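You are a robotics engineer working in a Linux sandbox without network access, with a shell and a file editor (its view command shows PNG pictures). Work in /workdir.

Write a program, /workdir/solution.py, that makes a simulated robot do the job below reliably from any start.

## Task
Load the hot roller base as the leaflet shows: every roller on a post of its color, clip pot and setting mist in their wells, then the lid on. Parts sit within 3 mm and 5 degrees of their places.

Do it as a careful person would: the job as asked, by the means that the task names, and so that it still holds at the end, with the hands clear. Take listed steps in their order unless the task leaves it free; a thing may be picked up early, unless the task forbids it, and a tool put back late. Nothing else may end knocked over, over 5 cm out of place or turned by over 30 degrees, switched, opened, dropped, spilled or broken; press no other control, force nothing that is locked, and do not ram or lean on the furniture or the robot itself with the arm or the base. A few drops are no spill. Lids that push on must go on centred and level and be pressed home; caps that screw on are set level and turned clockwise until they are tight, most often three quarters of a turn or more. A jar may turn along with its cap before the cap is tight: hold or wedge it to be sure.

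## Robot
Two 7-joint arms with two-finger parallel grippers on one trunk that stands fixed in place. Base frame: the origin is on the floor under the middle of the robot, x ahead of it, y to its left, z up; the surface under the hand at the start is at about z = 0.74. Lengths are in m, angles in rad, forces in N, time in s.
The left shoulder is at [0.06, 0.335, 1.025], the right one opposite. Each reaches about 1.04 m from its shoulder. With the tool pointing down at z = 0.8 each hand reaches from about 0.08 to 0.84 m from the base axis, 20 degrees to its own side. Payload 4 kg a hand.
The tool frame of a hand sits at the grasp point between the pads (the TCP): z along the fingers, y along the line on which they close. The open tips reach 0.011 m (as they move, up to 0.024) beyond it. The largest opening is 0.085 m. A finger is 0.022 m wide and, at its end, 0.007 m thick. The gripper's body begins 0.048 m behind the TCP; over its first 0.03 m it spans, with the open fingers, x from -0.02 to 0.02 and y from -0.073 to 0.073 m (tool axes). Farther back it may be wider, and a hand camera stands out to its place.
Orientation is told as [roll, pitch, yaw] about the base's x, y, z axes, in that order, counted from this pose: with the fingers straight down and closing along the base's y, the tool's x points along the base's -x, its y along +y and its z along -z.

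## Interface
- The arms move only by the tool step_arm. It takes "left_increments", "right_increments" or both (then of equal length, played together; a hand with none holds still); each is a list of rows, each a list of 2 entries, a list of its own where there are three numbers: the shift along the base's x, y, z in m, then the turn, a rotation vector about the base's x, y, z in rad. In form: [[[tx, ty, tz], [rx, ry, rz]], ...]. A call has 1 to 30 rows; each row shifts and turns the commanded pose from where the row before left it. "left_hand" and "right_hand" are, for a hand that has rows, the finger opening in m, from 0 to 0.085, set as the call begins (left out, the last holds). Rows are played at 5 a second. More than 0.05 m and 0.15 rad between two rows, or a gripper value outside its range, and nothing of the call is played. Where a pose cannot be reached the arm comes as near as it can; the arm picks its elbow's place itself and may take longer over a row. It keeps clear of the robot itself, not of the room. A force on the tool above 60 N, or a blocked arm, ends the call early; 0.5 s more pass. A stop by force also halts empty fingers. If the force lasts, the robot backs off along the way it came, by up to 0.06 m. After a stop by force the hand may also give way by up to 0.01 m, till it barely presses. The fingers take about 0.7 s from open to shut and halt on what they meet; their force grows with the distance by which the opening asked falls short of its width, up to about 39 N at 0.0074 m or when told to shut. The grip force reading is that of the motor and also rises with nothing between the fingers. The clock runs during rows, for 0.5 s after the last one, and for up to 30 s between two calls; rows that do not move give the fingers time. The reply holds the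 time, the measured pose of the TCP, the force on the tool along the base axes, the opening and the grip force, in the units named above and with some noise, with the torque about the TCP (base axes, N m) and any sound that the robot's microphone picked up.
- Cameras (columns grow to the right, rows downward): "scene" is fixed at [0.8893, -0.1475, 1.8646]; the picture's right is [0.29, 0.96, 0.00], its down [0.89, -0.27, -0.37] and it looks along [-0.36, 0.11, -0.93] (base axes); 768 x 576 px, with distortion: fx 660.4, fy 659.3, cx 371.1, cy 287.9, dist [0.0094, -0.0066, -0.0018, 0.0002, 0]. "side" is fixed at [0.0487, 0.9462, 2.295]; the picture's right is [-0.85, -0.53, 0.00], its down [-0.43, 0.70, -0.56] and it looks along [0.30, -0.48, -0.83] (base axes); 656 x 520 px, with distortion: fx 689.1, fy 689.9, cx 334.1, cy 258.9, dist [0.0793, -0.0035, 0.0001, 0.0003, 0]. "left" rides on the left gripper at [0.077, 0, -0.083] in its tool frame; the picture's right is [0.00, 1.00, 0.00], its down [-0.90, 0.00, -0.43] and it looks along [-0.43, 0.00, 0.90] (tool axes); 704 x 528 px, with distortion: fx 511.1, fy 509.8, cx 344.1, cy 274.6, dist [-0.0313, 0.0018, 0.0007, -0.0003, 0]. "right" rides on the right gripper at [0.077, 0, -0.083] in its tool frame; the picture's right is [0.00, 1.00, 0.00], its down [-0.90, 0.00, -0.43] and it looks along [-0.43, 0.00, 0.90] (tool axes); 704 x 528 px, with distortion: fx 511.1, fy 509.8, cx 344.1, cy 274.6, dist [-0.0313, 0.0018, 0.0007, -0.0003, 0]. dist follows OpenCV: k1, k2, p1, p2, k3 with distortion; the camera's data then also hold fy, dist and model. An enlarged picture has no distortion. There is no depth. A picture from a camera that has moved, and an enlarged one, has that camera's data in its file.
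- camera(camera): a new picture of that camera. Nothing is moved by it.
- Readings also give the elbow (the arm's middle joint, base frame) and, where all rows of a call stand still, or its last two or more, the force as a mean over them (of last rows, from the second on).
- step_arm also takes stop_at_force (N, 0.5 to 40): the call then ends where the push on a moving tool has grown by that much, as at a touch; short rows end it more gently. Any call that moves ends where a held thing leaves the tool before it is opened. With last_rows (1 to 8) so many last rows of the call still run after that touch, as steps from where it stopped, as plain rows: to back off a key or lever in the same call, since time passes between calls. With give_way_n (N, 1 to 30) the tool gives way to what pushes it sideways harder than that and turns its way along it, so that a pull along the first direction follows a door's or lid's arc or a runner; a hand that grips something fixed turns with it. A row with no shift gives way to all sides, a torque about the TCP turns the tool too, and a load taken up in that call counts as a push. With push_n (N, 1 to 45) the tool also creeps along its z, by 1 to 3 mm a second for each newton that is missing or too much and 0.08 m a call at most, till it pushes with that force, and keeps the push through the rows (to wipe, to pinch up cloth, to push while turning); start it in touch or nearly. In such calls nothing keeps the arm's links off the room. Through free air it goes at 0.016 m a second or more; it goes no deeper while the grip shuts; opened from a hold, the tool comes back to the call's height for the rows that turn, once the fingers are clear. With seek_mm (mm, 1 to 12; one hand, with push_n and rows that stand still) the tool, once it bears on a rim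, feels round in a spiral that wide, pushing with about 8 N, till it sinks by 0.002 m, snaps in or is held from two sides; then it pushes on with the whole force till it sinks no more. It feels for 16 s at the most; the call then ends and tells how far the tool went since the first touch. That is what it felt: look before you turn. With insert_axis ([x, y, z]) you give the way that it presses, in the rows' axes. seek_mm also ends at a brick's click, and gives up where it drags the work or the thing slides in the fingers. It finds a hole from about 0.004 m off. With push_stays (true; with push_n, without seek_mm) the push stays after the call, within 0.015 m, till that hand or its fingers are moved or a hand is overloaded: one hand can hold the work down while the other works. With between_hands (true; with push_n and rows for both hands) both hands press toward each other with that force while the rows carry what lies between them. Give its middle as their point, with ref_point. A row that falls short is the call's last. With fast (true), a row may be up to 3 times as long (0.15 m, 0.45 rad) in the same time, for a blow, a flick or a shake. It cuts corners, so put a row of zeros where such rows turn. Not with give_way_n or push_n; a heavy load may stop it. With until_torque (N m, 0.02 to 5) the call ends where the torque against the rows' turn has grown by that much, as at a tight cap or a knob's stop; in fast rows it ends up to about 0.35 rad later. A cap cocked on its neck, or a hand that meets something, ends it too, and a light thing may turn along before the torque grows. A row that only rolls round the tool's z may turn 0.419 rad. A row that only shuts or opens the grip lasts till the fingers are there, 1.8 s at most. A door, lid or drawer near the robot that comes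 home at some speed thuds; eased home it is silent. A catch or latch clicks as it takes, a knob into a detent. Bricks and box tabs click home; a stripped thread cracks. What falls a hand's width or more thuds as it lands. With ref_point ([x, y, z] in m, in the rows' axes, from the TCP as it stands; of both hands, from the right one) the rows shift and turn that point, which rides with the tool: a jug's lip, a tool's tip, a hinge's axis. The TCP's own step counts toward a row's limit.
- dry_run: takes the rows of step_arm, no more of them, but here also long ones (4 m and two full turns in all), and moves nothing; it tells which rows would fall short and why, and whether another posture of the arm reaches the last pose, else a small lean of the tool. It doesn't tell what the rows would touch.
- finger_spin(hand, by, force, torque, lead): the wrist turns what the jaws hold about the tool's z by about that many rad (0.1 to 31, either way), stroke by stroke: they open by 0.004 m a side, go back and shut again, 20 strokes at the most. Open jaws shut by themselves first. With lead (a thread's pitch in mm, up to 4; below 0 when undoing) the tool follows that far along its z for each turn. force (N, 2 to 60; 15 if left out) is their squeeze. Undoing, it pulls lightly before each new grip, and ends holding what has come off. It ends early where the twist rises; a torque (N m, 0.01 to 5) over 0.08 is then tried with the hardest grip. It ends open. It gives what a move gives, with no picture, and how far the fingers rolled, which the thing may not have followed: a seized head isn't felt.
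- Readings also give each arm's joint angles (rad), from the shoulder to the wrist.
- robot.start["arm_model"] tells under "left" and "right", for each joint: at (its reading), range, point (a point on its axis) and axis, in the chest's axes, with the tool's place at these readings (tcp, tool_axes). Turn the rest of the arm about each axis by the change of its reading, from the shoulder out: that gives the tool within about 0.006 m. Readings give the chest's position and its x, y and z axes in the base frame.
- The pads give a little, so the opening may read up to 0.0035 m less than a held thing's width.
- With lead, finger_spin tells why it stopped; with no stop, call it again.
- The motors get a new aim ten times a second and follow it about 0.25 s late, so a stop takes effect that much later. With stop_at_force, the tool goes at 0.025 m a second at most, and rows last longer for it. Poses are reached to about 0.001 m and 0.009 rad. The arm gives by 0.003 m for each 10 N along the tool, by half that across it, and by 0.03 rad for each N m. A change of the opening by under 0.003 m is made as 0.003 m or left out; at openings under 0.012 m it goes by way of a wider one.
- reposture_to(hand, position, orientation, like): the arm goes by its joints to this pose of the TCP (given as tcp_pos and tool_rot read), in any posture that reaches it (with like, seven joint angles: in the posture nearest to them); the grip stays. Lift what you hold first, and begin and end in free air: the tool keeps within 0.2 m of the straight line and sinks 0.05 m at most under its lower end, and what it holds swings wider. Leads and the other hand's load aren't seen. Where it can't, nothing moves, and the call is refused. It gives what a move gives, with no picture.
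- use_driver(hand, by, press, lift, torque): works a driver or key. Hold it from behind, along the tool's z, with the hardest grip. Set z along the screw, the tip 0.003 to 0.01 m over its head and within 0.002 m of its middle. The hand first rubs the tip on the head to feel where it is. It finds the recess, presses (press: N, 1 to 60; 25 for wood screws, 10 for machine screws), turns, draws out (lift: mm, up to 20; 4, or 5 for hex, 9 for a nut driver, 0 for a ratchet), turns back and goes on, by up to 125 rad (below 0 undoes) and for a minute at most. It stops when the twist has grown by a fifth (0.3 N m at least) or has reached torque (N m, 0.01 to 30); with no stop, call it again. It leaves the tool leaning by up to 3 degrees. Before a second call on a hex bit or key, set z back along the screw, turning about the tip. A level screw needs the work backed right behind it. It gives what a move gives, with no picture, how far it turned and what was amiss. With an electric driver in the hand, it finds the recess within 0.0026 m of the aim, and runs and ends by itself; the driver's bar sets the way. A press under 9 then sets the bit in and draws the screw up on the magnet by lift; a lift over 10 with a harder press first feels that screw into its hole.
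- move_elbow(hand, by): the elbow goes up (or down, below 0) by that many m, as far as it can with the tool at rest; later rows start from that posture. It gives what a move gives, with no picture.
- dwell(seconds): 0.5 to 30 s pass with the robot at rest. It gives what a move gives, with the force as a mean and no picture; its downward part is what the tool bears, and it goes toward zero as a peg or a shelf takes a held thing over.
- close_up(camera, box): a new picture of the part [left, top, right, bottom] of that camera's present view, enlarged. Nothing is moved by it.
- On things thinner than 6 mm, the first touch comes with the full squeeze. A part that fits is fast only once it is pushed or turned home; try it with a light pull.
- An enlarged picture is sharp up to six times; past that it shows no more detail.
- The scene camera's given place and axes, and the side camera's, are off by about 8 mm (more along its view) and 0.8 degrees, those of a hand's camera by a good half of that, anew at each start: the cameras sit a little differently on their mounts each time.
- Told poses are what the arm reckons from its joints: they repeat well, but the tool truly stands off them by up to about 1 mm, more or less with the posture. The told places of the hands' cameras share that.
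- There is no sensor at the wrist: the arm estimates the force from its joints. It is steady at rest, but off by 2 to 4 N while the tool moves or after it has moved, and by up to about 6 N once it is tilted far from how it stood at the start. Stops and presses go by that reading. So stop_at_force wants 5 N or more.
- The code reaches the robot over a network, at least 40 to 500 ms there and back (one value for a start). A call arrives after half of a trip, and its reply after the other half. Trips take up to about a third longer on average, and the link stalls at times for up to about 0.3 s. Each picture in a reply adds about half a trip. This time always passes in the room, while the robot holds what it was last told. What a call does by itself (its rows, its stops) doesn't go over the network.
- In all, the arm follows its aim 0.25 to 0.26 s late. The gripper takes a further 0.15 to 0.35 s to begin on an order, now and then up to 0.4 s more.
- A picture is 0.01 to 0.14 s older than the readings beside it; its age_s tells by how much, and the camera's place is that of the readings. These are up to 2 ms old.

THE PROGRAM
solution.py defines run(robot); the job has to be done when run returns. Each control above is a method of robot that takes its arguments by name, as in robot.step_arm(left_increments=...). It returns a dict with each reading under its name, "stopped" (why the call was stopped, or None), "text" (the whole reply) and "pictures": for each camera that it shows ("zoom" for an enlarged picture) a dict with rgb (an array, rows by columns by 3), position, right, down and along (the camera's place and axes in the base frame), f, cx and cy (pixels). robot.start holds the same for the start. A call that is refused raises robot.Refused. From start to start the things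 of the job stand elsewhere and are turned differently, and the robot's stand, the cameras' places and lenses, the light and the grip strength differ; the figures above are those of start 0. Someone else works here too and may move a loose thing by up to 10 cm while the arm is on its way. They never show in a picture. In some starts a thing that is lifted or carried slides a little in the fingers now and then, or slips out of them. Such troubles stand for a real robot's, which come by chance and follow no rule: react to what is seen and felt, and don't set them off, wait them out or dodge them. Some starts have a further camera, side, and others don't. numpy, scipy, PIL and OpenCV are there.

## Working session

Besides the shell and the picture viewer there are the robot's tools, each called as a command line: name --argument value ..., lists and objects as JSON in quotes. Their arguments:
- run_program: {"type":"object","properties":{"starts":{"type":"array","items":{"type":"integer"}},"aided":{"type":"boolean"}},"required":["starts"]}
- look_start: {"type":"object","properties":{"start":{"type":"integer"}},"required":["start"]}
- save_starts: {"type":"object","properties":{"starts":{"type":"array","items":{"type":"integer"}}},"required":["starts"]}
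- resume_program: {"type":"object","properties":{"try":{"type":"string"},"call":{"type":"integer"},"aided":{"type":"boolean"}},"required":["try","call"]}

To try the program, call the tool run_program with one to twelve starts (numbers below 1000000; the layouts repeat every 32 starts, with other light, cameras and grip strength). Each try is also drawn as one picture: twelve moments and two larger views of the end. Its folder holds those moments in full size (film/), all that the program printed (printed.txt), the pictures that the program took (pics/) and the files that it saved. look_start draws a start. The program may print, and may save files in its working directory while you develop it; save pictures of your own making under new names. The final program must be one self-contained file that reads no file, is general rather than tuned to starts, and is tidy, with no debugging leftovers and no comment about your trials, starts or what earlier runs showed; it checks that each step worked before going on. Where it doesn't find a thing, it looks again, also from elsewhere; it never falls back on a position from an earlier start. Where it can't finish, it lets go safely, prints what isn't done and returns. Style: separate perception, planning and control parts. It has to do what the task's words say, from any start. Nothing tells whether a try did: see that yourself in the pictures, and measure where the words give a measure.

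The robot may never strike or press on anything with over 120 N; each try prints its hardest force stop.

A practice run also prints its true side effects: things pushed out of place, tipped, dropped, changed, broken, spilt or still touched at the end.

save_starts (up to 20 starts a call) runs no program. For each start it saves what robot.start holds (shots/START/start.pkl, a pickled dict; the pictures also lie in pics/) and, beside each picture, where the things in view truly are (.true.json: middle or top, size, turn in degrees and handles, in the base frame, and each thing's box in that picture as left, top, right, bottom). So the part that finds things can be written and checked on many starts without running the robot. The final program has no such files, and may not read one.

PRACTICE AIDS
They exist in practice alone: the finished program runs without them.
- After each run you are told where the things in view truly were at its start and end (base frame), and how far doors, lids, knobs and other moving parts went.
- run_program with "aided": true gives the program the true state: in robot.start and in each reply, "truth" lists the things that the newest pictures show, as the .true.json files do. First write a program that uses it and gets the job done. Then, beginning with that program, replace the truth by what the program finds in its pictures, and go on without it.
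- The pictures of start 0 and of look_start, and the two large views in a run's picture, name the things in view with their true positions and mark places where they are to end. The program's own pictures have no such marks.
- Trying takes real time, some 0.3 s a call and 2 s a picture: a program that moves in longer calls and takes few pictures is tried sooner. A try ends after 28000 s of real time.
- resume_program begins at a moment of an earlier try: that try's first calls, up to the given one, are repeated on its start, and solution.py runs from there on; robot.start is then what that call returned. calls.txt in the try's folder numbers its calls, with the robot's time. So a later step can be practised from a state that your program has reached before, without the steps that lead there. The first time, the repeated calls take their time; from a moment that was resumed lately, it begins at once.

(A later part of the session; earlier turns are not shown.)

```bash
cd /workdir; sed -n 1,420p src/b_perception.py
```

```text
# ======================================================================================
# Perception
# ======================================================================================

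# colour: ranges of (middle hue, half width in degrees, least and most saturation)
HUES = {"purple": [(275, 30, 0.22, 1.0)],
        "pink": [(339, 27, 0.05, 0.70), (294, 20, 0.09, 0.33)],
        "teal": [(177, 27, 0.22, 1.0)],
        "blue": [(224, 20, 0.38, 1.0)],
        "yellow": [(52, 12, 0.45, 1.0), (36, 7, 0.76, 1.0)],
        "red": [(4, 10, 0.70, 1.0)]}
# colour: weights of red, green and blue in a measure that falls at the colour's edge
CONTRASTS = {"purple": (0, -1, 1), "pink": (0.5, -1, 0.5), "teal": (-1, 1, 0), "blue": (-1, 0, 1),
             "yellow": (0, 1, -1), "dark": (-0.6, -0.4, 0), "tint": (-1.4, -1, 0)}


def has_colour(rgb, colour):
    """Which of these colour values count as the named colour."""
    if colour == "tint":
        return np.ones(rgb.shape[:-1], bool)
    hsv = cv2.cvtColor(np.ascontiguousarray(rgb, np.float32).reshape(-1, 1, 3), cv2.COLOR_RGB2HSV)
    hue, saturation, value = np.moveaxis(hsv.reshape(rgb.shape), -1, 0)
    if colour == "white":
        # Warm or cold light tints white along the line from orange to sky blue.
        most = np.where(np.abs(wrap(hue - 35, 0, 180)) < 25, 0.3, 0.2)
        return (saturation * value < most * value + 4) & (value > 14)
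    if colour == "dark":
        return (saturation * value < 26) & (value < 190)
    return (saturation * value > 9) & np.any(
        [(np.abs(wrap(hue - middle, 0, 360)) < spread) & (saturation >= least) & (saturation <= most)
         for middle, spread, least, most in HUES[colour]], 0)


def contrast(rgb, colour):
    return rgb.min(-1) if colour == "white" else rgb @ np.float32(CONTRASTS[colour])


def disc(radius):
    return cv2.getStructuringElement(cv2.MORPH_ELLIPSE, (2 * int(round(radius)) + 1,) * 2)


def white_balance(pictures):
    """Gains that take part of the tint out of the greys in these pictures; the light differs from place to place."""
    pixels = np.concatenate([cv2.blur(picture["rgb"], (5, 5))[::4, ::4].reshape(-1, 3) for picture in pictures])
    pixels = pixels[(pixels.max(1) < 248) & (pixels.max(1) > 45)].astype(np.float32)
    gains = np.ones(3, np.float32)
    for limit in (0.22, 0.14, 0.10):
        balanced = pixels * gains
        grey = pixels[np.ptp(balanced, axis=1) < limit * balanced.max(1)]
        if len(grey) > 200:
            gains = (grey.mean() / grey.mean(0)).astype(np.float32)
    return gains ** 0.6


class Lens:
    """Where a picture was taken from, corrected by the camera's mount, and how it projects."""

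    def __init__(self, picture, mount):
        told = Rotation.from_matrix(np.array([picture[name] for name in ("right", "down", "along")]).T)
        self.pose = Pose(picture["position"], told.as_matrix()) @ Pose(mount[:3], turn(mount[3:]))
        self.focal = np.array([picture["f"], picture.get("fy", picture["f"])])
        self.centre = np.array([picture["cx"], picture["cy"]])
        self.distortion = np.array(picture.get("dist", np.zeros(5)), float)

    def project(self, points):
        local = self.pose.local(points)
        flat = np.clip(local[..., :2] / np.maximum(local[..., 2:], 0.004), -2.5, 2.5)
        x, y = flat[..., 0], flat[..., 1]
        k1, k2, p1, p2, k3 = self.distortion
        r2 = np.minimum(x * x + y * y, 1.2)
        gain = 1 + r2 * (k1 + r2 * (k2 + r2 * k3))
        bent = np.stack([x * gain + 2 * p1 * x * y + p2 * (r2 + 2 * x * x),
                         y * gain + 2 * p2 * x * y + p1 * (r2 + 2 * y * y)], -1)
        return bent * self.focal + self.centre

    def rays(self, pixels):
        flat = (np.asarray(pixels, float).reshape(-1, 1, 2) - self.centre) / self.focal
        flat = cv2.undistortPoints(flat, np.eye(3), self.distortion).reshape(-1, 2)
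        return unit(np.c_[flat, np.ones(len(flat))] @ self.pose.R.T)

    def slide_to(self, points, z):
        """The points at height z that lie on the same lines of sight."""
        way = np.asarray(points) - self.pose.p
        return self.pose.p + way * (z - self.pose.p[2]) / np.minimum(way[..., 2:], -1e-3)

    def scale(self, points):
        """Pixels to the metre at these points."""
        return self.focal[0] / np.maximum(self.pose.local(points)[..., 2], 0.02)


class View(Lens):
    """A picture of a hand camera, with the part of it that the hand does not hide."""

    def __init__(self, picture, mount, gains, opening):
        super().__init__(picture, mount)
        self.picture = picture
        self.tool = Lens(picture, np.zeros(6)).pose @ CAMERA_IN_TOOL.inverse()
        raw = cv2.GaussianBlur(picture["rgb"].astype(np.float32), (0, 0), 0.8)
        clipped = np.clip((raw.min(-1, keepdims=True) - 215) / 35, 0, 1)
        self.rgb = raw * (gains + (1 - gains) * clipped)
        self.free = np.zeros(raw.shape[:2], np.uint8)
        self.free[2:-2, 2:-2] = 1
        slabs = finger_slabs(opening)
        for side in (1, -1):
            for pair in zip(slabs, slabs[1:]):
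                self.fill(self.free, self.tool.apply([[sign * x, side * y, z] for x, inner, outer, z in pair
                                                      for sign in (1, -1) for y in (inner, outer)]), 0)
        self._masks = {}

    def fill(self, image, points, value):
        """Paint the outline of a convex body."""
        hull = cv2.convexHull(self.project(points).astype(np.float32))
        cv2.fillConvexPoly(image, np.round(hull * 8).astype(np.int32), value, shift=3)

    def hide(self, points):
        """Leave a convex body, such as a held part, out of what is looked at."""
        self.fill(self.free, points, 0)

    def mask(self, colour):
        if colour not in self._masks:
            self._masks[colour] = has_colour(self.rgb, colour)
        return self._masks[colour]

    def sample(self, pixels):
        """Colours at these pixels, and whether the pixels are in free view."""
        grid = np.asarray(pixels, np.float32)
        grid = grid if grid.ndim == 3 else grid[None]
        rgb = cv2.remap(self.rgb, grid, None, cv2.INTER_LINEAR)
        free = cv2.remap(self.free, grid, None, cv2.INTER_NEAREST) > 0
        return rgb.reshape(*np.shape(pixels)[:-1], 3), free.reshape(np.shape(pixels)[:-1])

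    def shows(self, points):
        return self.sample(self.project(np.reshape(points, (-1, 3))))[1]

    def from_above(self, z, step):
        """The picture laid onto a level plane: points, their colours, and which are in view."""
        rows, columns = self.free.shape
        corners = self.rays([[0, 0], [columns, 0], [0, rows], [columns, rows]])
        reach = np.clip(self.slide_to(self.pose.p + corners, z) - self.pose.p, -0.45, 0.45) + self.pose.p
        x, y = np.meshgrid(*(np.arange(reach[:, i].min(), reach[:, i].max() + 8 * step, step) for i in (0, 1)))
        points = np.stack([x, y, np.full_like(x, z)], -1)
        return (points, *self.sample(self.project(points)))


# ---- fitting outlines to edges --------------------------------------------------------

@dataclass
class Edge:
    """Points on a body's outline, in its frame, with the colour that lies inside."""
    points: np.ndarray
    outward: np.ndarray
    colour: str
    along: np.ndarray = None

    def __post_init__(self):
        if self.along is None:
            self.along = np.cross(UP, self.outward)

    def only(self, keep):
        return Edge(self.points[keep], self.outward[keep], self.colour, self.along[keep])

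    def inside_out(self):
        return Edge(self.points, -self.outward, self.colour)

    def faces(self, eye):
        return np.sum((eye - self.points) * self.outward, 1) > 0

    def wall(self, eye, height):
        """The outline of a wall that reaches down from here: its foot where it faces the eye."""
        return Edge(self.points - np.outer(self.faces(eye), UP * height), self.outward, self.colour)


def circle(centre, radius, colour, count=48):
    return Edge(centre + radius * spokes(count), spokes(count), colour)


def rectangle(half, z, colour, corner, spacing):
    points, outward = [], []
    for across, along in ((0, 1), (1, 0)):
        length = half[along] - corner
        for side in (1, -1):
            for offset in np.linspace(-length, length, max(4, int(2 * length / spacing))):
                points.append(np.eye(3)[across] * side * half[across] + np.eye(3)[along] * offset + UP * z)
                outward.append(np.eye(3)[across] * side)
    return Edge(np.array(points), np.array(outward), colour)


def behind_columns(eye, points, columns):
    """Which points are hidden from the eye by upright columns (x, y, top, radius)."""
    if columns is None or len(columns) == 0:
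        return np.zeros(len(points), bool)
    way = (eye - points)[:, None, :]
    to_column = columns[None, :, :2] - points[:, None, :2]
    rise = (columns[None, :, 2] - points[:, None, 2]) / np.maximum(way[..., 2], 1e-3)
    nearest = np.sum(to_column * way[..., :2], -1) / np.maximum(np.sum(way[..., :2] ** 2, -1), 1e-9)
    share = np.clip(nearest, 0, np.maximum(rise, 0))
    distance = np.linalg.norm(to_column - share[..., None] * way[..., :2], axis=-1)
    return np.any((distance < columns[:, 3] + 0.0005) & (rise > 0.004), 1)


def find_edge(view, pose, edge, reach):
    """Look across an outline for its edge.

    Returns, for the points in free view: the points, the outline's normals in the picture,
    the pixels of the edge, and whether an edge was found there.
    """
    world = pose.apply(edge.points)
    pixels = view.project(world)
    along = unit(view.project(world + 1e-4 * edge.along @ pose.R.T) - pixels)
    normals = np.c_[along[:, 1], -along[:, 0]]
    outward = view.project(world + 1e-4 * edge.outward @ pose.R.T) - pixels
    normals *= np.where(np.sum(normals * outward, 1) < 0, -1, 1)[:, None]
    margin = 3
    span = max(2, int(np.ceil(reach * np.median(view.scale(world))))) + margin
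    offsets = np.arange(-span, span + 1)
    rgb, free = view.sample(pixels[:, None] + offsets[:, None] * normals[:, None])
    level = contrast(rgb, edge.colour)
    fall = -cv2.sepFilter2D(level, -1, np.float32([-1, -2, 0, 2, 1]) / 8, np.float32([1]))
    inner = np.arange(margin, len(offsets) - margin)
    inside, outside = inner - margin, inner + margin
    valid = (has_colour(rgb[:, inside], edge.colour) & free[:, inside] & free[:, outside]
             & (level[:, inside] - level[:, outside] > np.minimum(7, 2 + 0.12 * rgb.max(-1)[:, inside]))
             & (fall[:, inner] >= fall[:, inner - 1]) & (fall[:, inner] > fall[:, inner + 1]))
    merit = np.where(valid, fall[:, inner] / (1 + 0.5 * (offsets[inner] / span) ** 2), 0)
    best, row = inner[merit.argmax(1)], np.arange(len(world))
    before, peak, after = (fall[row, best + i] for i in (-1, 0, 1))
    shift = offsets[best] + np.clip(0.5 * (before - after) / np.minimum(before - 2 * peak + after, -1e-6), -1, 1)
    seen = free[:, span - margin] & free[:, span + margin]
    return edge.points[seen], normals[seen], (pixels + shift[:, None] * normals)[seen], (merit.max(1) > 0)[seen]


@dataclass
class Fit:
    pose: Pose
    hits: np.ndarray    # for each part of the outline, the points that lie on an edge
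    seen: np.ndarray    # and the points that are in view
    spread: np.ndarray  # how uncertain the three shifts and three turns are

    def support(self, parts=slice(None)):
        return np.sum(self.hits[parts]) / max(np.sum(self.seen[parts]), 12)


def fit_outline(views, outline, guess, freedom, reaches, axes=np.eye(3), columns=None):
    """Move a body until its outline lies on the edges in the views.

    outline(eye) lists its edges as seen from a point in its frame. freedom tells how far it
    may be from the guess: three shifts along the given axes and three turns about them.
    """
    freedom = np.asarray(freedom, float)
    state, information = np.zeros(6), np.eye(6)

    def pose_at(x):
        step = x * freedom
        return Pose(guess.p + axes @ step[:3], turn(axes @ step[3:]) @ guess.R)

    def errors(x):
        pose = pose_at(x)
        return np.concatenate([np.zeros(0)] + [np.sum((view.project(pose.apply(points)) - pixels) * normals, 1)
                                               for view, _, points, normals, pixels in found])

    for reach in reaches:
        pose, found, seen = pose_at(state), [], 0
        for view in views:
            edges = outline(pose.local(view.pose.p))
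            counts = np.zeros(len(edges))
            for index, edge in enumerate(edges):
                edge = edge.only(~behind_columns(view.pose.p, pose.apply(edge.points), columns))
                if len(edge.points):
                    points, normals, pixels, good = find_edge(view, pose, edge, reach)
                    counts[index] = len(good)
                    found.append((view, index, points[good], normals[good], pixels[good]))
            seen = seen + counts
        coarse = max(0.8, 0.5 * reach * views[0].scale(pose.p))
        for tolerance in np.geomspace(coarse, max(0.6, coarse / 4), 4):
            error = errors(state)
            slopes = np.array([errors(state + 1e-3 * axis) - error for axis in np.eye(6)]).T * 1e3
            weight = 1 / (1 + (error / tolerance) ** 2) / tolerance ** 2
            information = slopes.T @ (slopes * weight[:, None]) + np.eye(6)
            state = state - np.linalg.solve(information, slopes.T @ (weight * error) + state)
    parts = np.concatenate([np.zeros(0, int)] + [np.full(len(item[2]), item[1]) for item in found])
    near = np.abs(errors(state)) < max(1.3, 0.00045 * views[0].scale(guess.p))
    hits = np.bincount(parts[near], minlength=len(seen))
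    return Fit(pose_at(state), hits, seen, np.sqrt(np.diag(np.linalg.inv(information))) * freedom)


FIXED = 1e-6


# ---- the base -------------------------------------------------------------------------

def base_outline(filled):
    deck = rectangle(DECK_HALF, 0.0, "dark", 0.012, 0.004)

    def outline(eye):
        edges = [deck.wall(eye, DECK_STEP)]
        for slot in SLOTS:
            if slot in filled:
                continue
            if slot.kind.post:
                edges.append(circle(slot.mouth, slot.kind.radius + RING_MARGIN, slot.kind.colour, 32))
            else:
                rim = circle(slot.mouth, slot.kind.radius + WELL_MARGIN, "white")
                edges.append(rim.only(rim.faces(eye)))
        return edges
    return outline


def track_base(view, scene, guess, shift, free_tilt=False):
    """Fit the base near a guess that may be off by about shift."""
    tilt = 0.02 if free_tilt else FIXED
    freedom = [shift, shift, shift if free_tilt else FIXED, tilt, tilt, shift / 0.15]
    reaches = [r for r in (0.012, 0.007, 0.004) if r < 2.1 * shift] + [0.0025, 0.0012]
    columns = np.vstack([Scene(guess, filled=scene.filled).base_columns(), scene.loose_columns()])
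    return fit_outline([view], base_outline(scene.filled), guess, freedom, reaches, columns=columns)


def base_has_moved(view, scene):
    """Whether a view shows that the base no longer stands where it stood."""
    fit = track_base(view, scene, scene.base, 0.002)
    return fit.seen.sum() > 60 and fit.support() < 0.25


def find_base(view, scene, free_tilt=False):
    """Search a whole view for the pattern of coloured rings on the dark deck."""
    step = 0.004
    points, rgb, free = view.from_above(scene.table + DECK_HEIGHT, step / 2)
    points = points[::2, ::2]

    def share(colour, size):
        blurred = cv2.blur((has_colour(rgb, colour) & free).astype(np.float32), (size, size))
        return np.ascontiguousarray(blurred[::2, ::2])

    shares = {kind.colour: share(kind.colour, 15) for kind in (LARGE, MEDIUM, SMALL)}
    shares["dark"] = 0.3 * share("dark", 5)
    probes = [(slot.mouth, slot.kind.colour) for slot in SLOTS if slot.kind.post]
    probes += [(np.array([x, y, 0]), "dark") for x in (-0.14, 0.085, 0.14) for y in (-0.072, 0.0, 0.072)]
    padded = {colour: np.pad(image, 45) for colour, image in shares.items()}
    rows, columns = points.shape[:2]
    guesses = []
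    for yaw in np.arange(0, 2 * np.pi, deg(3)):
        score, rotation = 0, turn(UP * yaw)
        for place, colour in probes:
            dx, dy = np.round((rotation @ place)[:2] / step).astype(int) + 45
            score = score + padded[colour][dy:dy + rows, dx:dx + columns]
        best = np.unravel_index(score.argmax(), score.shape)
        guesses.append((score[best], Pose.level(points[best], yaw)))
    score, guess = max(guesses, key=lambda item: item[0])
    if score < 2.5:
        return None
    fits = [track_base(view, scene, guess @ Pose([x, 0, 0]), 0.006, free_tilt) for x in (0, -0.056, 0.056)]
    best = max(fits, key=lambda fit: fit.hits.sum() * fit.support())
    best = track_base(view, scene, best.pose, 0.003, free_tilt)
    return best if best.support() > 0.55 and best.support(0) > 0.35 and best.hits.sum() > 60 else None


def solve_mount(views, bases):
    """The camera's true mount and the base's pose, from the base as each view shows it.

    Returns the mount as a shift and a turn in the camera's axes, the base, and the worst
    view's remaining error in pixels.
    """
    marks = np.array([slot.mouth for slot in SLOTS])
    sightings = []
    for view, base in zip(views, bases):
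        points = base.apply(marks)
        shown = view.shows(points)
        sightings.append((view.picture, marks[shown], view.project(points[shown])))

    def errors(x):
        base = Pose.level(x[6:9], x[9])
        return [(Lens(picture, x[:6]).project(base.apply(points)) - pixels).ravel()
                for picture, points, pixels in sightings]

    def residuals(x):
        return np.concatenate([0.5 * error for error in errors(x)] + [x[:3] / 0.006, x[3:6] / 0.01])

    x = least_squares(residuals, np.r_[np.zeros(6), bases[0].p, bases[0].yaw], x_scale=1e-3).x
    return x[:6], Pose.level(x[6:9], x[9]), max(np.sqrt(np.mean(error ** 2)) for error in errors(x))


# ---- rollers, pot and mist ------------------------------------------------------------

def part_hull(kind, pose, margin=0.0):
    return pose.apply(column(kind.radius + margin, -kind.height - margin, margin))


def top_outline(kind, mark):
    """The white dot or cap, and the far side of a roller's top."""
    def outline(eye):
        if kind.cap:
            rim = circle(-UP * CAP_ROUNDING, mark - CAP_ROUNDING, "white", 64)
            slope = np.maximum(np.sum((rim.points - eye) * rim.outward, 1), 0) / max(eye[2], 0.01)
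            rim.points = rim.points + CAP_ROUNDING * unit(rim.outward + np.outer(slope, UP))
            return [rim.wall(eye, kind.cap - CAP_ROUNDING)]
        edges = [circle(np.zeros(3), mark, "white")]
        if mark < kind.radius:
            rim = circle(np.zeros(3), kind.radius, kind.colour)
            edges.append(rim.only(~rim.faces(eye)))
        return edges
    return outline


def whole_outline(kind):
    """The top of a part that is seen from above it, and its foot or both edges of its white label."""
    start, end, radius, colour = (kind.bands[1:-1] or kind.sections)[-1]
    upper, lower = (circle(-UP * depth, radius, colour, 96) for depth in (start, end))

    def outline(eye):
        edges = top_outline(kind, kind.mark)(eye) + [lower.only(lower.faces(eye))]
        return edges + ([upper.only(upper.faces(eye)).inside_out()] if colour == "white" else [])
    return outline


def paint(view, kind, pose):
    """Where each colour of a part would be in the picture."""
    image = np.zeros(view.free.shape, np.uint8)
    eye = pose.local(view.pose.p)
    colours = ["white", kind.colour]
```

```bash
cd /workdir; sed -n 420,840p src/b_perception.py
```

```text
    colours = ["white", kind.colour]
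    for start, end, radius, colour in sorted(kind.sections, key=lambda s: -abs(eye[2] + (s[0] + s[1]) / 2)):
        view.fill(image, pose.apply(column(radius, -end, -start)), 1 + colours.index(colour))
    if eye[2] > 0 and not kind.cap:
        view.fill(image, pose.apply(kind.mark * spokes(24)), 1)
    return {colour: image == 1 + index for index, colour in enumerate(colours)}


def colour_match(view, kind, pose):
    """The share of a part's own colour that is where it should be; None if little of it shows."""
    area = cv2.erode((paint(view, kind, pose)[kind.colour] & (view.free > 0)).astype(np.uint8), np.ones((3, 3)))
    least = (0.5 * kind.radius * view.scale(pose.p)) ** 2
    return view.mask(kind.colour)[area > 0].mean() if area.sum() > least else None


def fit_tops(view, kind, top, shift):
    """Fit the white dot or cap of an upright part near a guess. Yields its radius and the fit."""
    freedom = [shift, shift, 0.002, FIXED, FIXED, FIXED]
    reaches = [min(2 * shift, 0.8 * kind.mark), 0.002, 0.001]
    # Glare can bleach a pink top until it is white from rim to rim.
    for mark in (kind.mark, kind.radius) if kind is MEDIUM else (kind.mark,):
        yield mark, fit_outline([view], top_outline(kind, mark), Pose(top), freedom, reaches)


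def track_top(view, kind, top, shift):
    """The top of an upright part near a guess, at the guess's height; None if it isn't there."""
    for mark, fit in fit_tops(view, kind, top, shift):
        if fit.support(0) > 0.6 and fit.hits[0] > 24 and abs(fit.pose.p[2] - top[2]) < 0.01:
            match = colour_match(view, kind, fit.pose)
            # Nothing else is like the pot's wide cap, and its side may lie in deep shade.
            if kind is POT and (match is None or fit.support(0) > 0.85):
                match = 1.0
            if match is not None and match > (0.3 if mark > kind.mark or kind.cap else 0.5):
                return view.slide_to(fit.pose.p, top[2])
    return None


def white_discs(rgb, free, radius, framed):
    """How far a white disc of this many pixels stands out, at the middle of each such disc; 0 elsewhere.

    A framed disc has to stand out on every side, any other on average.
    """
    half = int(radius + 7)
    y, x = np.mgrid[-half:half + 1, -half:half + 1]
    distance = np.hypot(x, y)
    inside = (distance < radius - 1) & (distance > 0.5 * radius - 1)
    outside = (distance > radius + 1) & (distance < radius + 5)
    sides = [outside & (way > 0) for way in (x, -x, y, -y)] if framed else [outside]

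    def mean(image, area):
        return cv2.filter2D(np.float32(image), -1, np.float32(area / area.sum()))

    whiteness = rgb.min(-1)
    lead = mean(whiteness, inside) - np.max([mean(whiteness, side) for side in sides], 0)
    is_white = mean(has_colour(rgb, "white") & free, inside) > 0.6
    return lead * (is_white & (lead == cv2.dilate(lead, np.ones((half, half)))))


def find_standing(view, level):
    """All upright parts in a view that stand at about this level, as (kind, top)."""
    step, plane = 0.001, level + LARGE.height
    points, rgb, free = view.from_above(plane, step)
    found = []
    for kind, mark in [(kind, kind.mark) for kind in KINDS] + [(MEDIUM, MEDIUM.radius)]:
        radius = mark / step * (view.pose.p[2] - plane) / max(view.pose.p[2] - level - kind.height, 0.02)
        is_dot = not kind.cap and mark < kind.radius
        lead = white_discs(rgb, free, radius, is_dot)
        near = cv2.blur(np.float32(has_colour(rgb, kind.colour) & free), (4 * int(radius + 7),) * 2)
        peaks = (lead > (5 if is_dot else 30)) & ((near > 0.01) | (kind is POT))
        for index in np.argsort(-(np.minimum(lead, 40) * (near + 0.02))[peaks])[:12]:
            guess = view.slide_to(points[peaks][index], level + kind.height)
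            if any(np.linalg.norm((guess - top)[:2]) < 0.015 for _, top in found):
                continue
            top = track_top(view, kind, guess, 0.003)
            if top is not None:
                found.append((kind, top))
    return found


def note_things(scene, view):
    """Bring the scene's loose parts in line with a view. Returns those that it shows."""
    columns = scene.base_columns()
    shown = []
    for kind, top in find_standing(view, scene.table + TRAY_FLOOR / 2):
        if scene.on_base(top, 0.5 * kind.radius) or behind_columns(view.pose.p, top[None], columns)[0]:
            continue
        seen = Thing(kind, Pose(top), np.linalg.norm(top - view.pose.p))
        known = [thing for thing in scene.loose(kind) if np.linalg.norm(thing.middle - seen.middle) < kind.radius]
        if not known:
            scene.things.append(seen)
        elif seen.distance < known[0].distance + 0.02 or np.linalg.norm(known[0].pose.p - top) > 0.005:
            known[0].pose, known[0].distance = seen.pose, seen.distance
        shown.append(known[0] if known else seen)
    for thing in [thing for thing in scene.things if thing not in shown + scene.strays()]:
        kind, top = thing.kind, thing.pose.p
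        if not view.shows(top + 0.7 * kind.radius * spokes(8)).all():
            continue
        top = track_top(view, kind, top, 0.003)
        if top is not None:
            thing.pose = Pose(top)
            shown.append(thing)
        elif (colour_match(view, kind, thing.pose) or 0) < 0.35:
            scene.things.remove(thing)
    return shown


def slot_is_filled(view, base, slot):
    """Whether a part sits in the slot; None if the view doesn't tell."""
    kind, seat = slot.kind, base.apply(slot.seat)
    if not view.shows(seat + 0.7 * kind.mark * spokes(8)).all():
        return None
    best = max((fit for _, fit in fit_tops(view, kind, seat, 0.002)), key=lambda fit: fit.support(0))
    if best.support(0) > 0.8 and np.linalg.norm(view.slide_to(best.pose.p, seat[2]) - seat) < 0.003:
        return True
    return False if best.support(0) < 0.55 else None


def fit_in_fingers(view, outline, guess, swing, reaches):
    """Fit a part that can slide along the pads and swing between them."""
    return fit_outline([view], outline, guess, [0.004, 0.001, 0.004, deg(0.4), swing, FIXED], reaches, view.tool.R)


def track_held_top(view, kind, expected):
    """Fit the top of a part between the fingers. Only a roller's dot tells a swing, and only a clear one."""
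    outline = top_outline(kind, kind.mark)
    best = fit_in_fingers(view, outline, expected, deg(5), [0.003, 0.0015, 0.0006])
    if best.support(0) < 0.6:
        for slide in (-0.005, 0.0, 0.006, 0.013):
            for swing in deg([0, -15, 15]):
                rotation = turn(view.tool.R[:, 1] * swing)
                top = view.tool.p + rotation @ (expected.p - view.tool.p - expected.axis * slide)
                fit = fit_in_fingers(view, outline, Pose(top, rotation @ expected.R), deg(8),
                                     [0.005, 0.003, 0.0015, 0.0006])
                best = max(best, fit, key=lambda item: item.hits.sum())
    if kind.cap or best.pose.axis @ expected.axis > np.cos(deg(4)):
        fit = fit_in_fingers(view, outline, Pose(best.pose.p, expected.R), FIXED, [0.0015, 0.0006])
        return fit if fit.support(0) > 0.5 else best
    return best


def track_held(view, kind, expected):
    """Fit a part between the fingers, down to its foot or its label where these stand out."""
    top = track_held_top(view, kind, expected)
    fits = [fit_in_fingers(view, whole_outline(kind), Pose(top.pose.p, turn(view.tool.R[:, 1] * swing) @ top.pose.R),
                           deg(3), [0.003, 0.0015, 0.0006]) for swing in deg([0, -5, 5, -11, 11] if kind.cap else [0])]
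    fits = [fit for fit in fits if fit.support(slice(len(top.hits), None)) > 0.6 and fit.hits[0] > 0.8 * top.hits[0]]
    best = max(fits, key=lambda fit: fit.hits.sum(), default=top)
    return best if best.pose.axis @ top.pose.axis < np.cos(deg(1.5)) else top


def has_slid(view, kind, expected):
    """Whether a held part's top has left the place between the fingers where it was."""
    fit = track_held_top(view, kind, expected)
    shift = view.project(fit.pose.p) - view.project(expected.p)
    return (fit.support(0) < 0.5 or np.linalg.norm(shift) > 3 or np.linalg.norm(fit.pose.p - expected.p) > 0.002
            or fit.pose.angle_to(expected) > deg(3))


def find_clutter(view, level):
    """Bins and cloths near the work as rows of x, y, top, radius."""
    points, rgb, free = view.from_above(level + 0.045, 0.003)
    rows = []
    for colours, height in ((("blue",), 0.05), (("red", "yellow"), 0.09)):
        mask = np.any([has_colour(rgb, colour) for colour in colours], 0) & free
        _, labels, stats, _ = cv2.connectedComponentsWithStats(cv2.morphologyEx(
            mask.astype(np.uint8), cv2.MORPH_OPEN, np.ones((3, 3))))
        wide = np.flatnonzero(stats[1:, 2:4].max(1) * 0.003 > 0.1) + 1
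        for x, y, _ in points[::3, ::3][np.isin(labels, wide)[::3, ::3]]:
            rows.append([x, y, level + height, 0.006])
    return np.array(rows).reshape(-1, 4)


def find_bare_spots(view, level):
    """Points at this level round which the view shows no edge of anything."""
    step = 0.002
    points, rgb, free = view.from_above(level, step)
    shades = np.log(cv2.GaussianBlur(rgb, (0, 0), 0.8) + 15)
    ripple = np.abs(shades - cv2.GaussianBlur(shades, (0, 0), 2.5)).max(-1)
    smooth = free & (ripple < max(0.10, 3 * np.median(ripple[free])))
    room = cv2.distanceTransform(np.uint8(smooth), cv2.DIST_L2, 3) * step
    return points[::5, ::5][room[::5, ::5] > 0.032]


# ---- parts that have fallen -----------------------------------------------------------

def colour_evidence(view, scene, colour, on_base):
    """For each pixel: 1 where a colour shows that nothing known explains, -1 where it doesn't
    show and neither shade nor anything known could hide it, else 0."""
    base = scene.base
    bodies = [(thing.kind.colour, part_hull(thing.kind, thing.pose, 0.002)) for thing in scene.things]
    for slot in SLOTS:
        kind = slot.kind
        if slot in scene.filled:
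            bodies.append((kind.colour, part_hull(kind, base @ Pose(slot.seat), 0.002)))
        elif kind.post:
            bodies.append((colour, base.apply(slot.mouth + column(kind.post + 0.001, 0, POST_HEIGHT))))
        if kind.post and kind.colour == colour:
            bodies.append((colour, base.apply(slot.mouth + column(kind.radius + RING_MARGIN + 0.002, 0, 0))))
    if scene.lid is not None:
        bodies.append((colour, handle_hull(scene.lid, 0.003)))
        bodies.append(("pink", scene.lid.apply(block(LID_HALF, -LID_HEIGHT, -HANDLE_HEIGHT))))
    if not on_base:
        bodies.append((None, base.apply(block(BASE_HALF, -DECK_HEIGHT, 0))))
    unexplained, unhidden = view.free.copy(), view.free.copy()
    for own, hull in bodies:
        view.fill(unhidden, hull, 0)
        if own == colour:
            view.fill(unexplained, hull, 0)
    shows = cv2.morphologyEx(np.uint8(view.mask(colour)), cv2.MORPH_CLOSE, disc(4 if colour == "yellow" else 2))
    lit = np.clip(view.rgb.max(-1) / 25 - 0.4, 0.15, 1)
    return np.float32(shows & unexplained) - np.float32((1 - shows) & unhidden) * lit


def find_patches(view, scene, kind):
    """Where a view shows an unexplained patch that could be a part of this kind."""
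    scale = view.scale(view.slide_to(view.pose.apply([0, 0, 1]), scene.table))
    mask = np.uint8(colour_evidence(view, scene, kind.colour, True) > 0)
    mask = cv2.morphologyEx(mask, cv2.MORPH_OPEN, disc(0.0035 * scale))
    _, _, stats, centres = cv2.connectedComponentsWithStats(mask)
    places = []
    for size, area, ray in zip(stats[1:, 2:4].max(1), stats[1:, 4], view.rays(centres)[1:]):
        place = view.slide_to(view.pose.p + ray, scene.base.p[2] + kind.radius)
        if not scene.on_base(place):
            place = view.slide_to(place, scene.table + kind.radius)
        scale = view.scale(place)
        cluttered = np.any(np.linalg.norm(scene.clutter[:, :2] - place[:2], axis=1) < 0.012)
        if size / scale < 0.13 and area / scale ** 2 > 1.2 * kind.radius ** 2 and not cluttered:
            places.append(place)
    return [place for place in places if scene.before_leaflet(place[None], scene.back + 0.08)]


def coloured_skin(kind):
    """Points spread over the coloured surface of a part, and their normals times their areas."""
    ring, points, faces = spokes(16), [], []
    for start, end, radius, colour in kind.sections:
        count = max(2, round((end - start) / 0.007))
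        for index in range(count if colour == kind.colour else 0):
            points.append(radius * ring - UP * (start + (index + 0.5) * (end - start) / count))
            faces.append(ring * 2 * np.pi * radius * (end - start) / count)
    inner = 0.0 if kind.cap else kind.mark
    for depth, outward in [(kind.sections[-1][1], -UP)] + ([] if kind.cap else [(0.0, UP)]):
        for share in (0.25, 0.75):
            points.append(np.sqrt(inner ** 2 + share * (kind.radius ** 2 - inner ** 2)) * ring - UP * depth)
            faces.append(np.tile(outward, (len(ring), 1)) * np.pi * (kind.radius ** 2 - inner ** 2) / 2)
    return np.vstack(points), np.vstack(faces) / len(ring)


class Silhouettes:
    """Tells how well a part would cover the unexplained patches of its colour in some views."""

    def __init__(self, views, scene, kind, place):
        self.views, self.kind = views, kind
        self.maps = [cv2.GaussianBlur(colour_evidence(view, scene, kind.colour, scene.on_base(place, -0.005)),
                                      (0, 0), 0.001 * view.scale(place)) for view in views]
        self.points, self.faces = coloured_skin(kind)
        self.points = self.points + UP * kind.height / 2

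    def cover(self, middles, axes):
        """For each pose, the area on its colour less the area off it."""
        frames = np.swapaxes(frames_along(axes), 1, 2)
        points, faces, total = self.points @ frames + middles[:, None], self.faces @ frames, 0
        for view, image in zip(self.views, self.maps):
            areas = np.maximum(faces @ unit(view.pose.p - middles)[..., None], 0)[..., 0]
            evidence = cv2.remap(image, np.float32(view.project(points)), None, cv2.INTER_LINEAR)
            total = total + np.sum(areas * evidence, 1)
        return total

    def refine(self, middles, axes, floor, shifts, random):
        """Let the best poses breed, with ever smaller changes. Returns the cover, the middle and the axis."""
        for shift in (*shifts, 0):
            lowest = (middles[:, 2] - np.abs(axes[:, 2]) * self.kind.height / 2
                      - self.kind.radius * np.hypot(axes[:, 0], axes[:, 1]))
            middles = middles + np.outer(np.maximum(floor - lowest, 0), UP)
            cover = self.cover(middles, axes)
            best = np.argsort(-cover)[:12]
            result = cover[best[0]], middles[best[0]], axes[best[0]]
            parents = np.resize(best, 300)
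            middles = middles[parents] + shift * random.normal(size=(300, 3))
            axes = unit(axes[parents] + shift / 0.03 * random.normal(size=(300, 3)))
        return result

    def shares(self, pose):
        """The mean evidence for the colour where the part would show it, and in a band round the part."""
        inside, around = [], []
        for view, image in zip(self.views, self.maps):
            band = np.zeros_like(view.free)
            view.fill(band, part_hull(self.kind, pose, 0.010), 1)
            view.fill(band, part_hull(self.kind, pose, 0.004), 0)
            inside.append(image[paint(view, self.kind, pose)[self.kind.colour]])
            around.append(image[band > 0])
        inside, around = np.concatenate(inside), np.concatenate(around)
        return inside.sum() / max(np.abs(inside).sum(), 0.5 * len(inside), 1), np.sum(around > 0) / max(len(around), 1)


def dot_contrast(views, kind, pose, columns):
    """How much whiter the middle of a roller's end is than the rest of it, as far as the views see it."""
    total = 0.0
    for view in views:
        facing = pose.axis @ unit(view.pose.p - pose.p)
        if facing > 0.15 and not behind_columns(view.pose.p, pose.p[None], columns)[0]:
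            dot, rim = (np.median(view.sample(view.project(pose.apply(radius * spokes(12))))[0].min(-1))
                        for radius in (0.45 * kind.mark, (kind.mark + kind.radius) / 2))
            total += facing * (dot - rim) / (dot + rim + 10)
    return total


def locate_part(views, scene, kind, place):
    """A part near a place, however it lies, from views from several sides; None if there is none."""
    silhouettes, random = Silhouettes(views, scene, kind, place), np.random.default_rng(0)
    floor = scene.base.p[2] if scene.on_base(place, -0.02) else scene.table
    middles = place + random.uniform([-0.025, -0.025, -0.005], [0.025, 0.025, 0.05], (3000, 3))
    _, middle, axis = silhouettes.refine(middles, unit(random.normal(size=(3000, 3)) * [1, 1, 0.6]), floor,
                                         (0.007, 0.005, 0.004), random)
    options = []
    for way in (axis, -axis):
        cover, centre, way = silhouettes.refine(middle[None], way[None], floor, np.geomspace(0.006, 0.0003, 8), random)
        pose = Pose.along(centre + way * kind.height / 2, way)
        options.append((cover if kind.cap else dot_contrast(views, kind, pose, scene.base_columns()), pose))
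    pose = max(options, key=lambda option: option[0])[1]
    inside, around = silhouettes.shares(pose)
    return Thing(kind, pose, 0.3) if inside > 0.55 and around < 0.3 else None


def find_on_deck(views, scene):
    """Parts that stand on the deck but not in their slots, as two or more views agree."""
    sightings = [(kind, top) for view in views for kind, top in find_standing(view, scene.base.p[2])
                 if scene.on_base(top, -0.008) and not any(
                     slot.kind is kind and np.linalg.norm(scene.base.local(top)[:2] - slot.mouth[:2]) < 0.012
                     for slot in SLOTS)]
    things = []
    for kind, top in sightings:
        alike = [other for _, other in sightings if np.linalg.norm(other - top) < 0.003]
        if len(alike) > 1 and all(np.linalg.norm(thing.pose.p - top) > 0.012 for thing in things + scene.things):
            things.append(Thing(kind, Pose(np.mean(alike, 0)), 0.3))
    return things


def follow_fallen(view, scene, thing):
    """How far a fallen part has rolled since it was located; None if it isn't near there any more."""
    silhouettes = Silhouettes([view], scene.without(thing), thing.kind, thing.middle)
    shifts = np.array([[x, y, 0] for x, y in product(np.linspace(-0.012, 0.012, 17), repeat=2)])
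    cover = silhouettes.cover(thing.middle + shifts, np.tile(thing.pose.axis, (len(shifts), 1)))
    shift = shifts[np.argmax(cover - 12 * abs(cover.max()) * np.linalg.norm(shifts, axis=1))]
    found = np.linalg.norm(shift) < 0.011 and silhouettes.shares(thing.pose.shifted(shift))[0] > 0.15
    return shift if found else None


# ---- the lid --------------------------------------------------------------------------

def handle_hull(pose, margin=0.0):
    return pose.apply(block(HANDLE_HALF + margin, -HANDLE_HEIGHT, margin))


def lid_outline(eye):
    """The handle, the lid's outer outline, and the foot of the walls seen through its top."""
    handle = rectangle(HANDLE_HALF, -0.0035, "purple", 0.003, 0.001)
    top = rectangle(LID_HALF, -LID_SHOULDER, "tint", 0.02, 0.005)
    foot = rectangle(LID_HALF - LID_WALL, -LID_HEIGHT, "tint", 0.02, 0.005).inside_out()
    return [handle.wall(eye, HANDLE_HEIGHT - 0.0035), top.wall(eye, LID_HEIGHT - LID_SHOULDER),
            foot.only(np.sum((eye - foot.points) * foot.outward, 1) > 0.015)]


def track_lid(views, guess, shift, free_tilt=False):
    """Fit the lid near a guess that may be off by about shift."""
    tilt = 0.03 if free_tilt else FIXED
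    freedom = [shift, shift, max(shift, 0.004) if free_tilt else 0.0005, tilt, tilt, shift / 0.06]
    reaches = [r for r in (0.010, 0.005) if r < 2.1 * shift] + [0.003, 0.0015]
    return fit_outline(views, lid_outline, guess, freedom, reaches)


def track_held_lid(view, expected):
    """Fit the lid between the fingers by its long sides. Its ends are out of view, so lengthwise it is not moved."""
    def outline(eye):
        return [edge.only(edge.outward[:, 0] == 0) for edge in lid_outline(eye)]

    freedom = [FIXED, 0.003, 0.003, deg(2), deg(2), deg(1)]
    fits = [fit_outline([view], outline, expected, freedom, reaches, expected.R)
            for reaches in ([0.003, 0.002, 0.001], [0.012, 0.007, 0.004, 0.002, 0.001])]
    return max(fits, key=lambda fit: fit.hits.sum())


def handle_outline(eye):
    return lid_outline(eye)[:1]


def find_handles(view, height):
    """Level poses of what could be the lid's handle in a view, were its top at this height."""
    step = 0.001
    points, rgb, free = view.from_above(height, step)
    mask = cv2.morphologyEx(np.uint8(has_colour(rgb, "purple") & free), cv2.MORPH_OPEN, np.ones((7, 7)))
    # A handle is too narrow to hold the disc that fits into a purple roller or its ring.
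    wide = cv2.morphologyEx(mask, cv2.MORPH_OPEN, disc(16))
    boxes = map(cv2.minAreaRect, cv2.findContours(mask - wide, cv2.RETR_EXTERNAL, cv2.CHAIN_APPROX_NONE)[0])
    return [Pose.level(points[0, 0] + step * np.array([*centre, 0]), deg(angle + 90 * (size[1] > size[0])))
            for centre, size, angle in boxes if 0.045 < max(size) * step < 0.085 and 0.009 < min(size) * step < 0.033]


def find_lid(view, height):
    """Search a whole view for the lid, standing level with its handle's top at about this height."""
    fits = []
    for guess in find_handles(view, height):
        handle = fit_outline([view], handle_outline, guess, [0.005, 0.005, FIXED, FIXED, FIXED, 0.1],
                             [0.007, 0.004, 0.002])
        fits.append(track_lid([view], handle.pose, 0.003))
    return max((fit for fit in fits if fit.support(0) > 0.3 and fit.support(slice(1, None)) > 0.6),
               key=lambda fit: fit.hits.sum(), default=None)


def locate_lid(views, sighting, guess):
    """The lid however it leans, from several views and the one in which its handle was sighted; or None."""
    reaches = [0.012, 0.007, 0.004, 0.002]
    handle = max((fit_outline(views, handle_outline, Pose(sighting.slide_to(guess.p, guess.p[2] + rise), guess.R),
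                              [0.008, 0.008, 0.008, 0.1, 0.2, 0.15], reaches, guess.R)
                  for rise in np.arange(-0.04, 0.06, 0.012)), key=lambda fit: fit.hits.sum()).pose
    middle, along = handle.apply(-UP * HANDLE_HEIGHT / 2), handle.R[:, 0]
    level = np.c_[along, unit(np.cross(UP, along)), np.cross(along, unit(np.cross(UP, along)))]
    rolled = [Pose(middle, turn(along * roll) @ level) @ Pose(UP * HANDLE_HEIGHT / 2)
              for roll in deg(np.arange(-40, 41, 8))]
    fit = max((fit_outline(views, lid_outline, pose, [0.003] * 3 + [0.08] * 3, reaches) for pose in rolled),
              key=lambda fit: fit.hits.sum())
    return fit if fit.support(0) > 0.45 and fit.support(slice(1, None)) > 0.3 else None
```

```bash
cd /workdir; sed -n 1,330p src/e_job.py
```

```text
# ======================================================================================
# The job
# ======================================================================================

TRIES = 8
TOUCH_FORCE = 8.0
SEATING_FORCE = 14.0
HOVER = 0.06
STAND_OFF = 0.05
OVERVIEW = 0.40
LID_LEEWAYS = (0.002, 0.002, 0.0027)    # how far off centre the lid may sit, each time that it is put on
# A fit or a plan that has nothing to go on raises one of the last three.
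SETBACKS = (Setback, ValueError, IndexError, cv2.error)


class Job:
    def __init__(self, robot):
        self.arms = [Arm(robot, side) for side in ("left", "right")]
        self.arm = self.arms[0]  # the one that is at work; the other is parked
        self.scene = Scene()
        self.load = None         # what that arm carries
        self.mishap = None       # where a part was lost, or would not go in
        self.tried = []          # tool poses at which a fallen part was not got hold of
        self.misses = 0          # how often a part has missed its slot
        self.lid_is_on = False

    def run(self):
        self.prepare()
        for _ in range(3):
            for kind in KINDS:
                while self.scene.open_slots(kind):
                    self.persist(f"the {kind.name}", self.put_in, kind)
            self.persist("the check of the load", self.inspect_base)
            if len(self.scene.filled) == len(SLOTS):
                self.persist("the lid", self.put_lid_on)
                return
        raise Stuck("the parts do not stay in the base")

    def persist(self, name, step, *arguments):
        """Do a step, starting it afresh after each setback."""
        for _ in range(TRIES):
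            try:
                return step(*arguments)
            except SETBACKS as setback:
                print(f"{name}: {setback}; trying again")
                self.free_hand()
        raise Stuck(f"{name} did not work out")

    def left_to_do(self):
        counts = [(len(self.scene.open_slots(kind)), kind.name) for kind in KINDS]
        return [f"{count} x {name}" for count, name in counts if count] + ([] if self.lid_is_on else ["lid"])

    # ---- getting about ----------------------------------------------------------------

    def clear_height(self, *goals):
        """A height of the tool at which it, and what it carries, passes over everything."""
        hanging = [0.03]
        if self.arm.gripped:
            hanging += [tool.p[2] - self.load.hull(tool)[:, 2].min() for tool in (self.arm.pose, *goals)]
        return self.scene.table + TALLEST + HEADROOM + max(hanging)

    def go(self, goal, opening=None):
        """Take the tool to a pose by way of free air: straight where that is safe for the joints."""
        arm = self.arm
        near = np.linalg.norm(goal.p - arm.pose.p) < 0.15 and goal.angle_to(arm.pose) < deg(12)
        holds_lid = self.load and self.load.kind is None
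        if holds_lid or not arm.wound_up and (near or arm.reach.goes_straight(arm.pose, goal)):
            with suppress(OutOfReach):
                arm.travel(goal, self.clear_height(goal), opening)
                if not arm.wound_up or holds_lid or goal.p[2] > self.scene.table + SWING_HEIGHT:
                    return
        self.swing(goal)
        arm.travel(goal, self.clear_height(goal), opening)

    def swing(self, goal):
        """Go up, and by the joints to above the goal."""
        height = self.scene.table + SWING_HEIGHT
        with suppress(OutOfReach):
            self.arm.rise(self.clear_height())
            self.arm.rise(height)
        self.arm.swing_to(self.arm.reach.over(goal, max(height, goal.p[2])))

    def park(self):
        self.swing(parking(self.arm.reach, self.scene.table))

    def use(self, arm):
        if self.arm is not arm:
            self.park()
        self.arm = arm

    def both_arms(self):
        """The arm that is at work, then the other."""
        return sorted(self.arms, key=lambda arm: arm is not self.arm)

    def look(self):
        view = self.arm.look()
        if self.arm.gripped:
            kind, pose = self.load.kind, view.tool @ self.load.hold
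            view.hide(handle_hull(pose, 0.002) if kind is None else part_hull(kind, pose, 0.001))
        return view

    def look_from(self, pose):
        with suppress(OutOfReach):
            self.go(pose, None if self.load else FULL_OPENING)
        return self.look()

    def look_at(self, target, distance=OVERVIEW, heading=None):
        return self.look_from(plan_look(self.arm.reach, target, distance, heading))

    def look_round(self, target, distance):
        """Views of the target from several sides; none if no arm gets round it."""
        for arm in self.both_arms():
            poses = plan_views(arm.reach, self.scene, target, distance)
            if poses:
                self.use(arm)
                return [self.look_from(pose) for pose in poses]
        return []

    def close_on(self, kind, pose, width):
        """Grip what stands between the fingers, and lift it clear."""
        self.arm.grip(width)
        self.load = Load(kind, self.arm.pose.inverse() @ pose, pose)
        self.arm.rise(self.clear_height(), step=0.025)

    def put_down(self, tool):
        """Lower the load until it rests, about at this pose of the tool, and let go of it."""
        self.go(tool.shifted(UP * 0.02))
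        self.arm.feel_to(tool.shifted(-UP * 0.008), TOUCH_FORCE)
        self.let_go()

    def let_go(self):
        self.arm.ease_off()
        self.arm.release(self.arm.gripped + ROOM_TO_LEAVE)
        self.load = None

    def free_hand(self):
        """Put back what the hand still holds, and lift the hand clear."""
        arm, load = self.arm, self.load
        if load and load.kind:
            self.mishap = arm.pose.p
        try:
            if arm.gripped:
                self.put_down(load.origin @ load.hold.inverse())
                if load.kind:
                    self.scene.things.append(Thing(load.kind, load.origin))
        except Setback as setback:
            print(f"putting it back: {setback}")
        try:
            if self.load:
                self.load = None
                arm.release(arm.gap + SQUEEZE + ROOM_TO_LEAVE)
            arm.rise(self.clear_height())
        except Setback as setback:
            print(f"lifting the hand: {setback}")

    # ---- finding things ---------------------------------------------------------------

    def prepare(self):
        """Clear the view, set up both cameras on the base, and find the lid and the loose parts."""
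        scene = self.scene
        for arm in self.arms:
            self.arm = arm
            self.persist("parking", self.park)
        self.persist("setting up the right camera", self.calibrate, self.arms[1])
        with suppress(*SETBACKS):
            self.search_lid()
        self.persist("setting up the left camera", self.calibrate, self.arms[0])
        self.persist("the survey", self.survey)
        laid_out = [*scene.base.apply(block(BASE_HALF, 0, 0)), *(thing.pose.p for thing in scene.things)]
        scene.back = max(point[0] for point in laid_out)

    def search_base(self, free_tilt=False):
        """Find the base, wherever it stands, and measure it from above."""
        scene = self.scene
        level = scene.table + DECK_HEIGHT
        places = sorted(search_places(self.arm.reach, level), key=lambda place: abs(place[1]) + abs(place[0] - 0.6))
        for place in ([] if scene.base is None else [scene.base.p]) + places:
            for _ in range(3):
                view = self.look_at(place)
                if free_tilt:
                    self.arm.gains = white_balance([view.picture])
                    view = self.arm.view_of(view.picture)
                fit = find_base(view, scene, free_tilt)
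                if fit is None:
                    break
                if np.linalg.norm((fit.pose.p - place)[:2]) < 0.07:
                    scene.base = Pose.level([*fit.pose.p[:2], level], fit.pose.yaw)
                    return
                place = fit.pose.at_height(level).p
        raise Setback("the base is not to be seen")

    def calibrate(self, arm):
        """Learn how the camera really sits on the hand, from the base seen from several sides."""
        self.use(arm)
        scene, arm.mount = self.scene, np.zeros(6)
        self.search_base(free_tilt=True)
        views = [self.look_from(pose) for pose in plan_calibration(arm.reach, scene.base.p)]
        arm.gains = white_balance([view.picture for view in views])
        views = [arm.view_of(view.picture) for view in views]
        found = [(view, find_base(view, scene, free_tilt=True)) for view in views]
        found = [(view, fit.pose) for view, fit in found if fit and fit.hits.sum() > 150]
        if len(found) < 3:
            raise Setback("too few views show the base")
        mount, base, error = solve_mount(*zip(*found))
        if error > 1.5:
            raise Setback("the views of the base disagree")
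        arm.mount, scene.base = mount, base

    def take_note(self, view):
        note_things(self.scene, view)
        self.scene.clutter = np.vstack([self.scene.clutter, find_clutter(view, self.scene.table)])

    def sweep(self, *first):
        """Look over the table, place by place, noting what stands there. Yields each view."""
        scene = self.scene
        for arm in self.both_arms():
            for place in [*first, *search_places(arm.reach, scene.table + LARGE.height)]:
                self.use(arm)
                view = self.look_at(place)
                self.take_note(view)
                yield view
            first = ()

    def survey(self):
        for _ in self.sweep():
            if not any(map(self.scene.missing, KINDS)):
                return

    def search_parts(self, near, enough):
        """Look for the parts that are missing, standing or fallen, until enough have been found."""
        scene, examined = self.scene, []
        for view in self.sweep(near):
            for kind in filter(scene.missing, KINDS):
                places = [place for place in find_patches(view, scene, kind)
                          if not any(kind is other and np.linalg.norm(place - seen) < 0.03 for other, seen in examined)]
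                for place in sorted(places, key=lambda place: np.linalg.norm(place - near))[:3]:
                    if scene.missing(kind) and not enough():
                        examined.append((kind, place))
                        self.examine(self.look_round(place, 0.29), kind, place)
            if enough():
                return

    def examine(self, views, kind, place):
        """Add the part that the views show near a place to the scene, if there is one."""
        for view in views:
            note_things(self.scene, view)
        thing = locate_part(views, self.scene, kind, place) if views else None
        if thing:
            self.scene.things.append(thing)

    def follow_base(self, view):
        """Update the base from a view. Returns whether it stands about where it was."""
        fit = track_base(view, self.scene, self.scene.base, 0.003)
        if fit.support() < 0.5 or fit.hits.sum() < 30:
            return False
        self.scene.base = fit.pose
        return True

    def inspect_base(self):
        """See from several sides which slots are filled, and whether anything lies between them."""
        scene = self.scene
        views = self.look_round(scene.base.p + UP * POST_HEIGHT, 0.31)
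        if not any([self.follow_base(view) for view in views]):
            self.search_base()
            raise Setback("the base has been moved")
        for slot in SLOTS:
            votes = [slot_is_filled(view, scene.base, slot) for view in views]
            if votes.count(True) > votes.count(False):
                scene.filled.add(slot)
            elif votes.count(False) > votes.count(True):
                scene.filled.discard(slot)
        scene.things += find_on_deck(views, scene)
        for kind, view in product(KINDS, views):
            for place in find_patches(view, scene, kind)[:3]:
                if scene.on_base(place):
                    self.examine(views, kind, place)

    # ---- parts that have fallen -------------------------------------------------------

    def put_in_order(self, kind):
        """After a mishap find every part and stand it up; see to it that one of this kind is at hand."""
        scene, searches = self.scene, 0
        for _ in range(16):
            if self.mishap is not None:
                near = np.array([*self.mishap[:2], scene.table + LARGE.radius])
                if scene.on_base(near, 0.08):
                    self.inspect_base()
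                if any(map(scene.missing, KINDS)):
                    self.search_parts(near, lambda: not any(map(scene.missing, KINDS)))
                self.mishap = None
            elif scene.strays():
                self.rescue(max(scene.strays(), key=lambda thing: thing.middle[2]))
            elif scene.open_slots(kind) and not scene.loose(kind):
                self.search_parts(scene.base.p, lambda: scene.loose(kind))
                if not scene.loose(kind):
                    searches += 1
                    if searches == 3:
                        raise Stuck(f"a {kind.name} is not to be found")
                    self.mishap = scene.base.p
            else:
                return
        raise Setback("the fallen parts will not stand")

    def rescue(self, thing):
        """Pick up an awkward part and put it down on a bare spot, upright if this grip allows it."""
        scene = self.scene
        self.mishap = thing.middle
        try:
            arm, thing, plan, spots = self.choose_rescue(thing, self.look_for_room())
            self.use(arm)
            self.tried.append(plan.tool)
            self.reach_for_fallen(thing, plan)
        finally:
            scene.things = scene.without(thing).things
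        self.close_on(thing.kind, thing.pose, plan.width)
        plan = plan_set_down(arm.reach, scene, self.load, spots)
        if plan is None:
            raise Setback("there is no room to put a fallen part down")
        self.mishap = self.load.hull(plan.tool).mean(0)
        self.put_down(plan.tool)
        self.tried.clear()
        arm.rise(self.clear_height(), step=0.02)

    def look_for_room(self):
        """Bare spots along the near side of the table."""
        scene, bare = self.scene, []
        for pose in plan_room_views(self.arm.reach, scene.table):
            view = self.look_from(pose)
```

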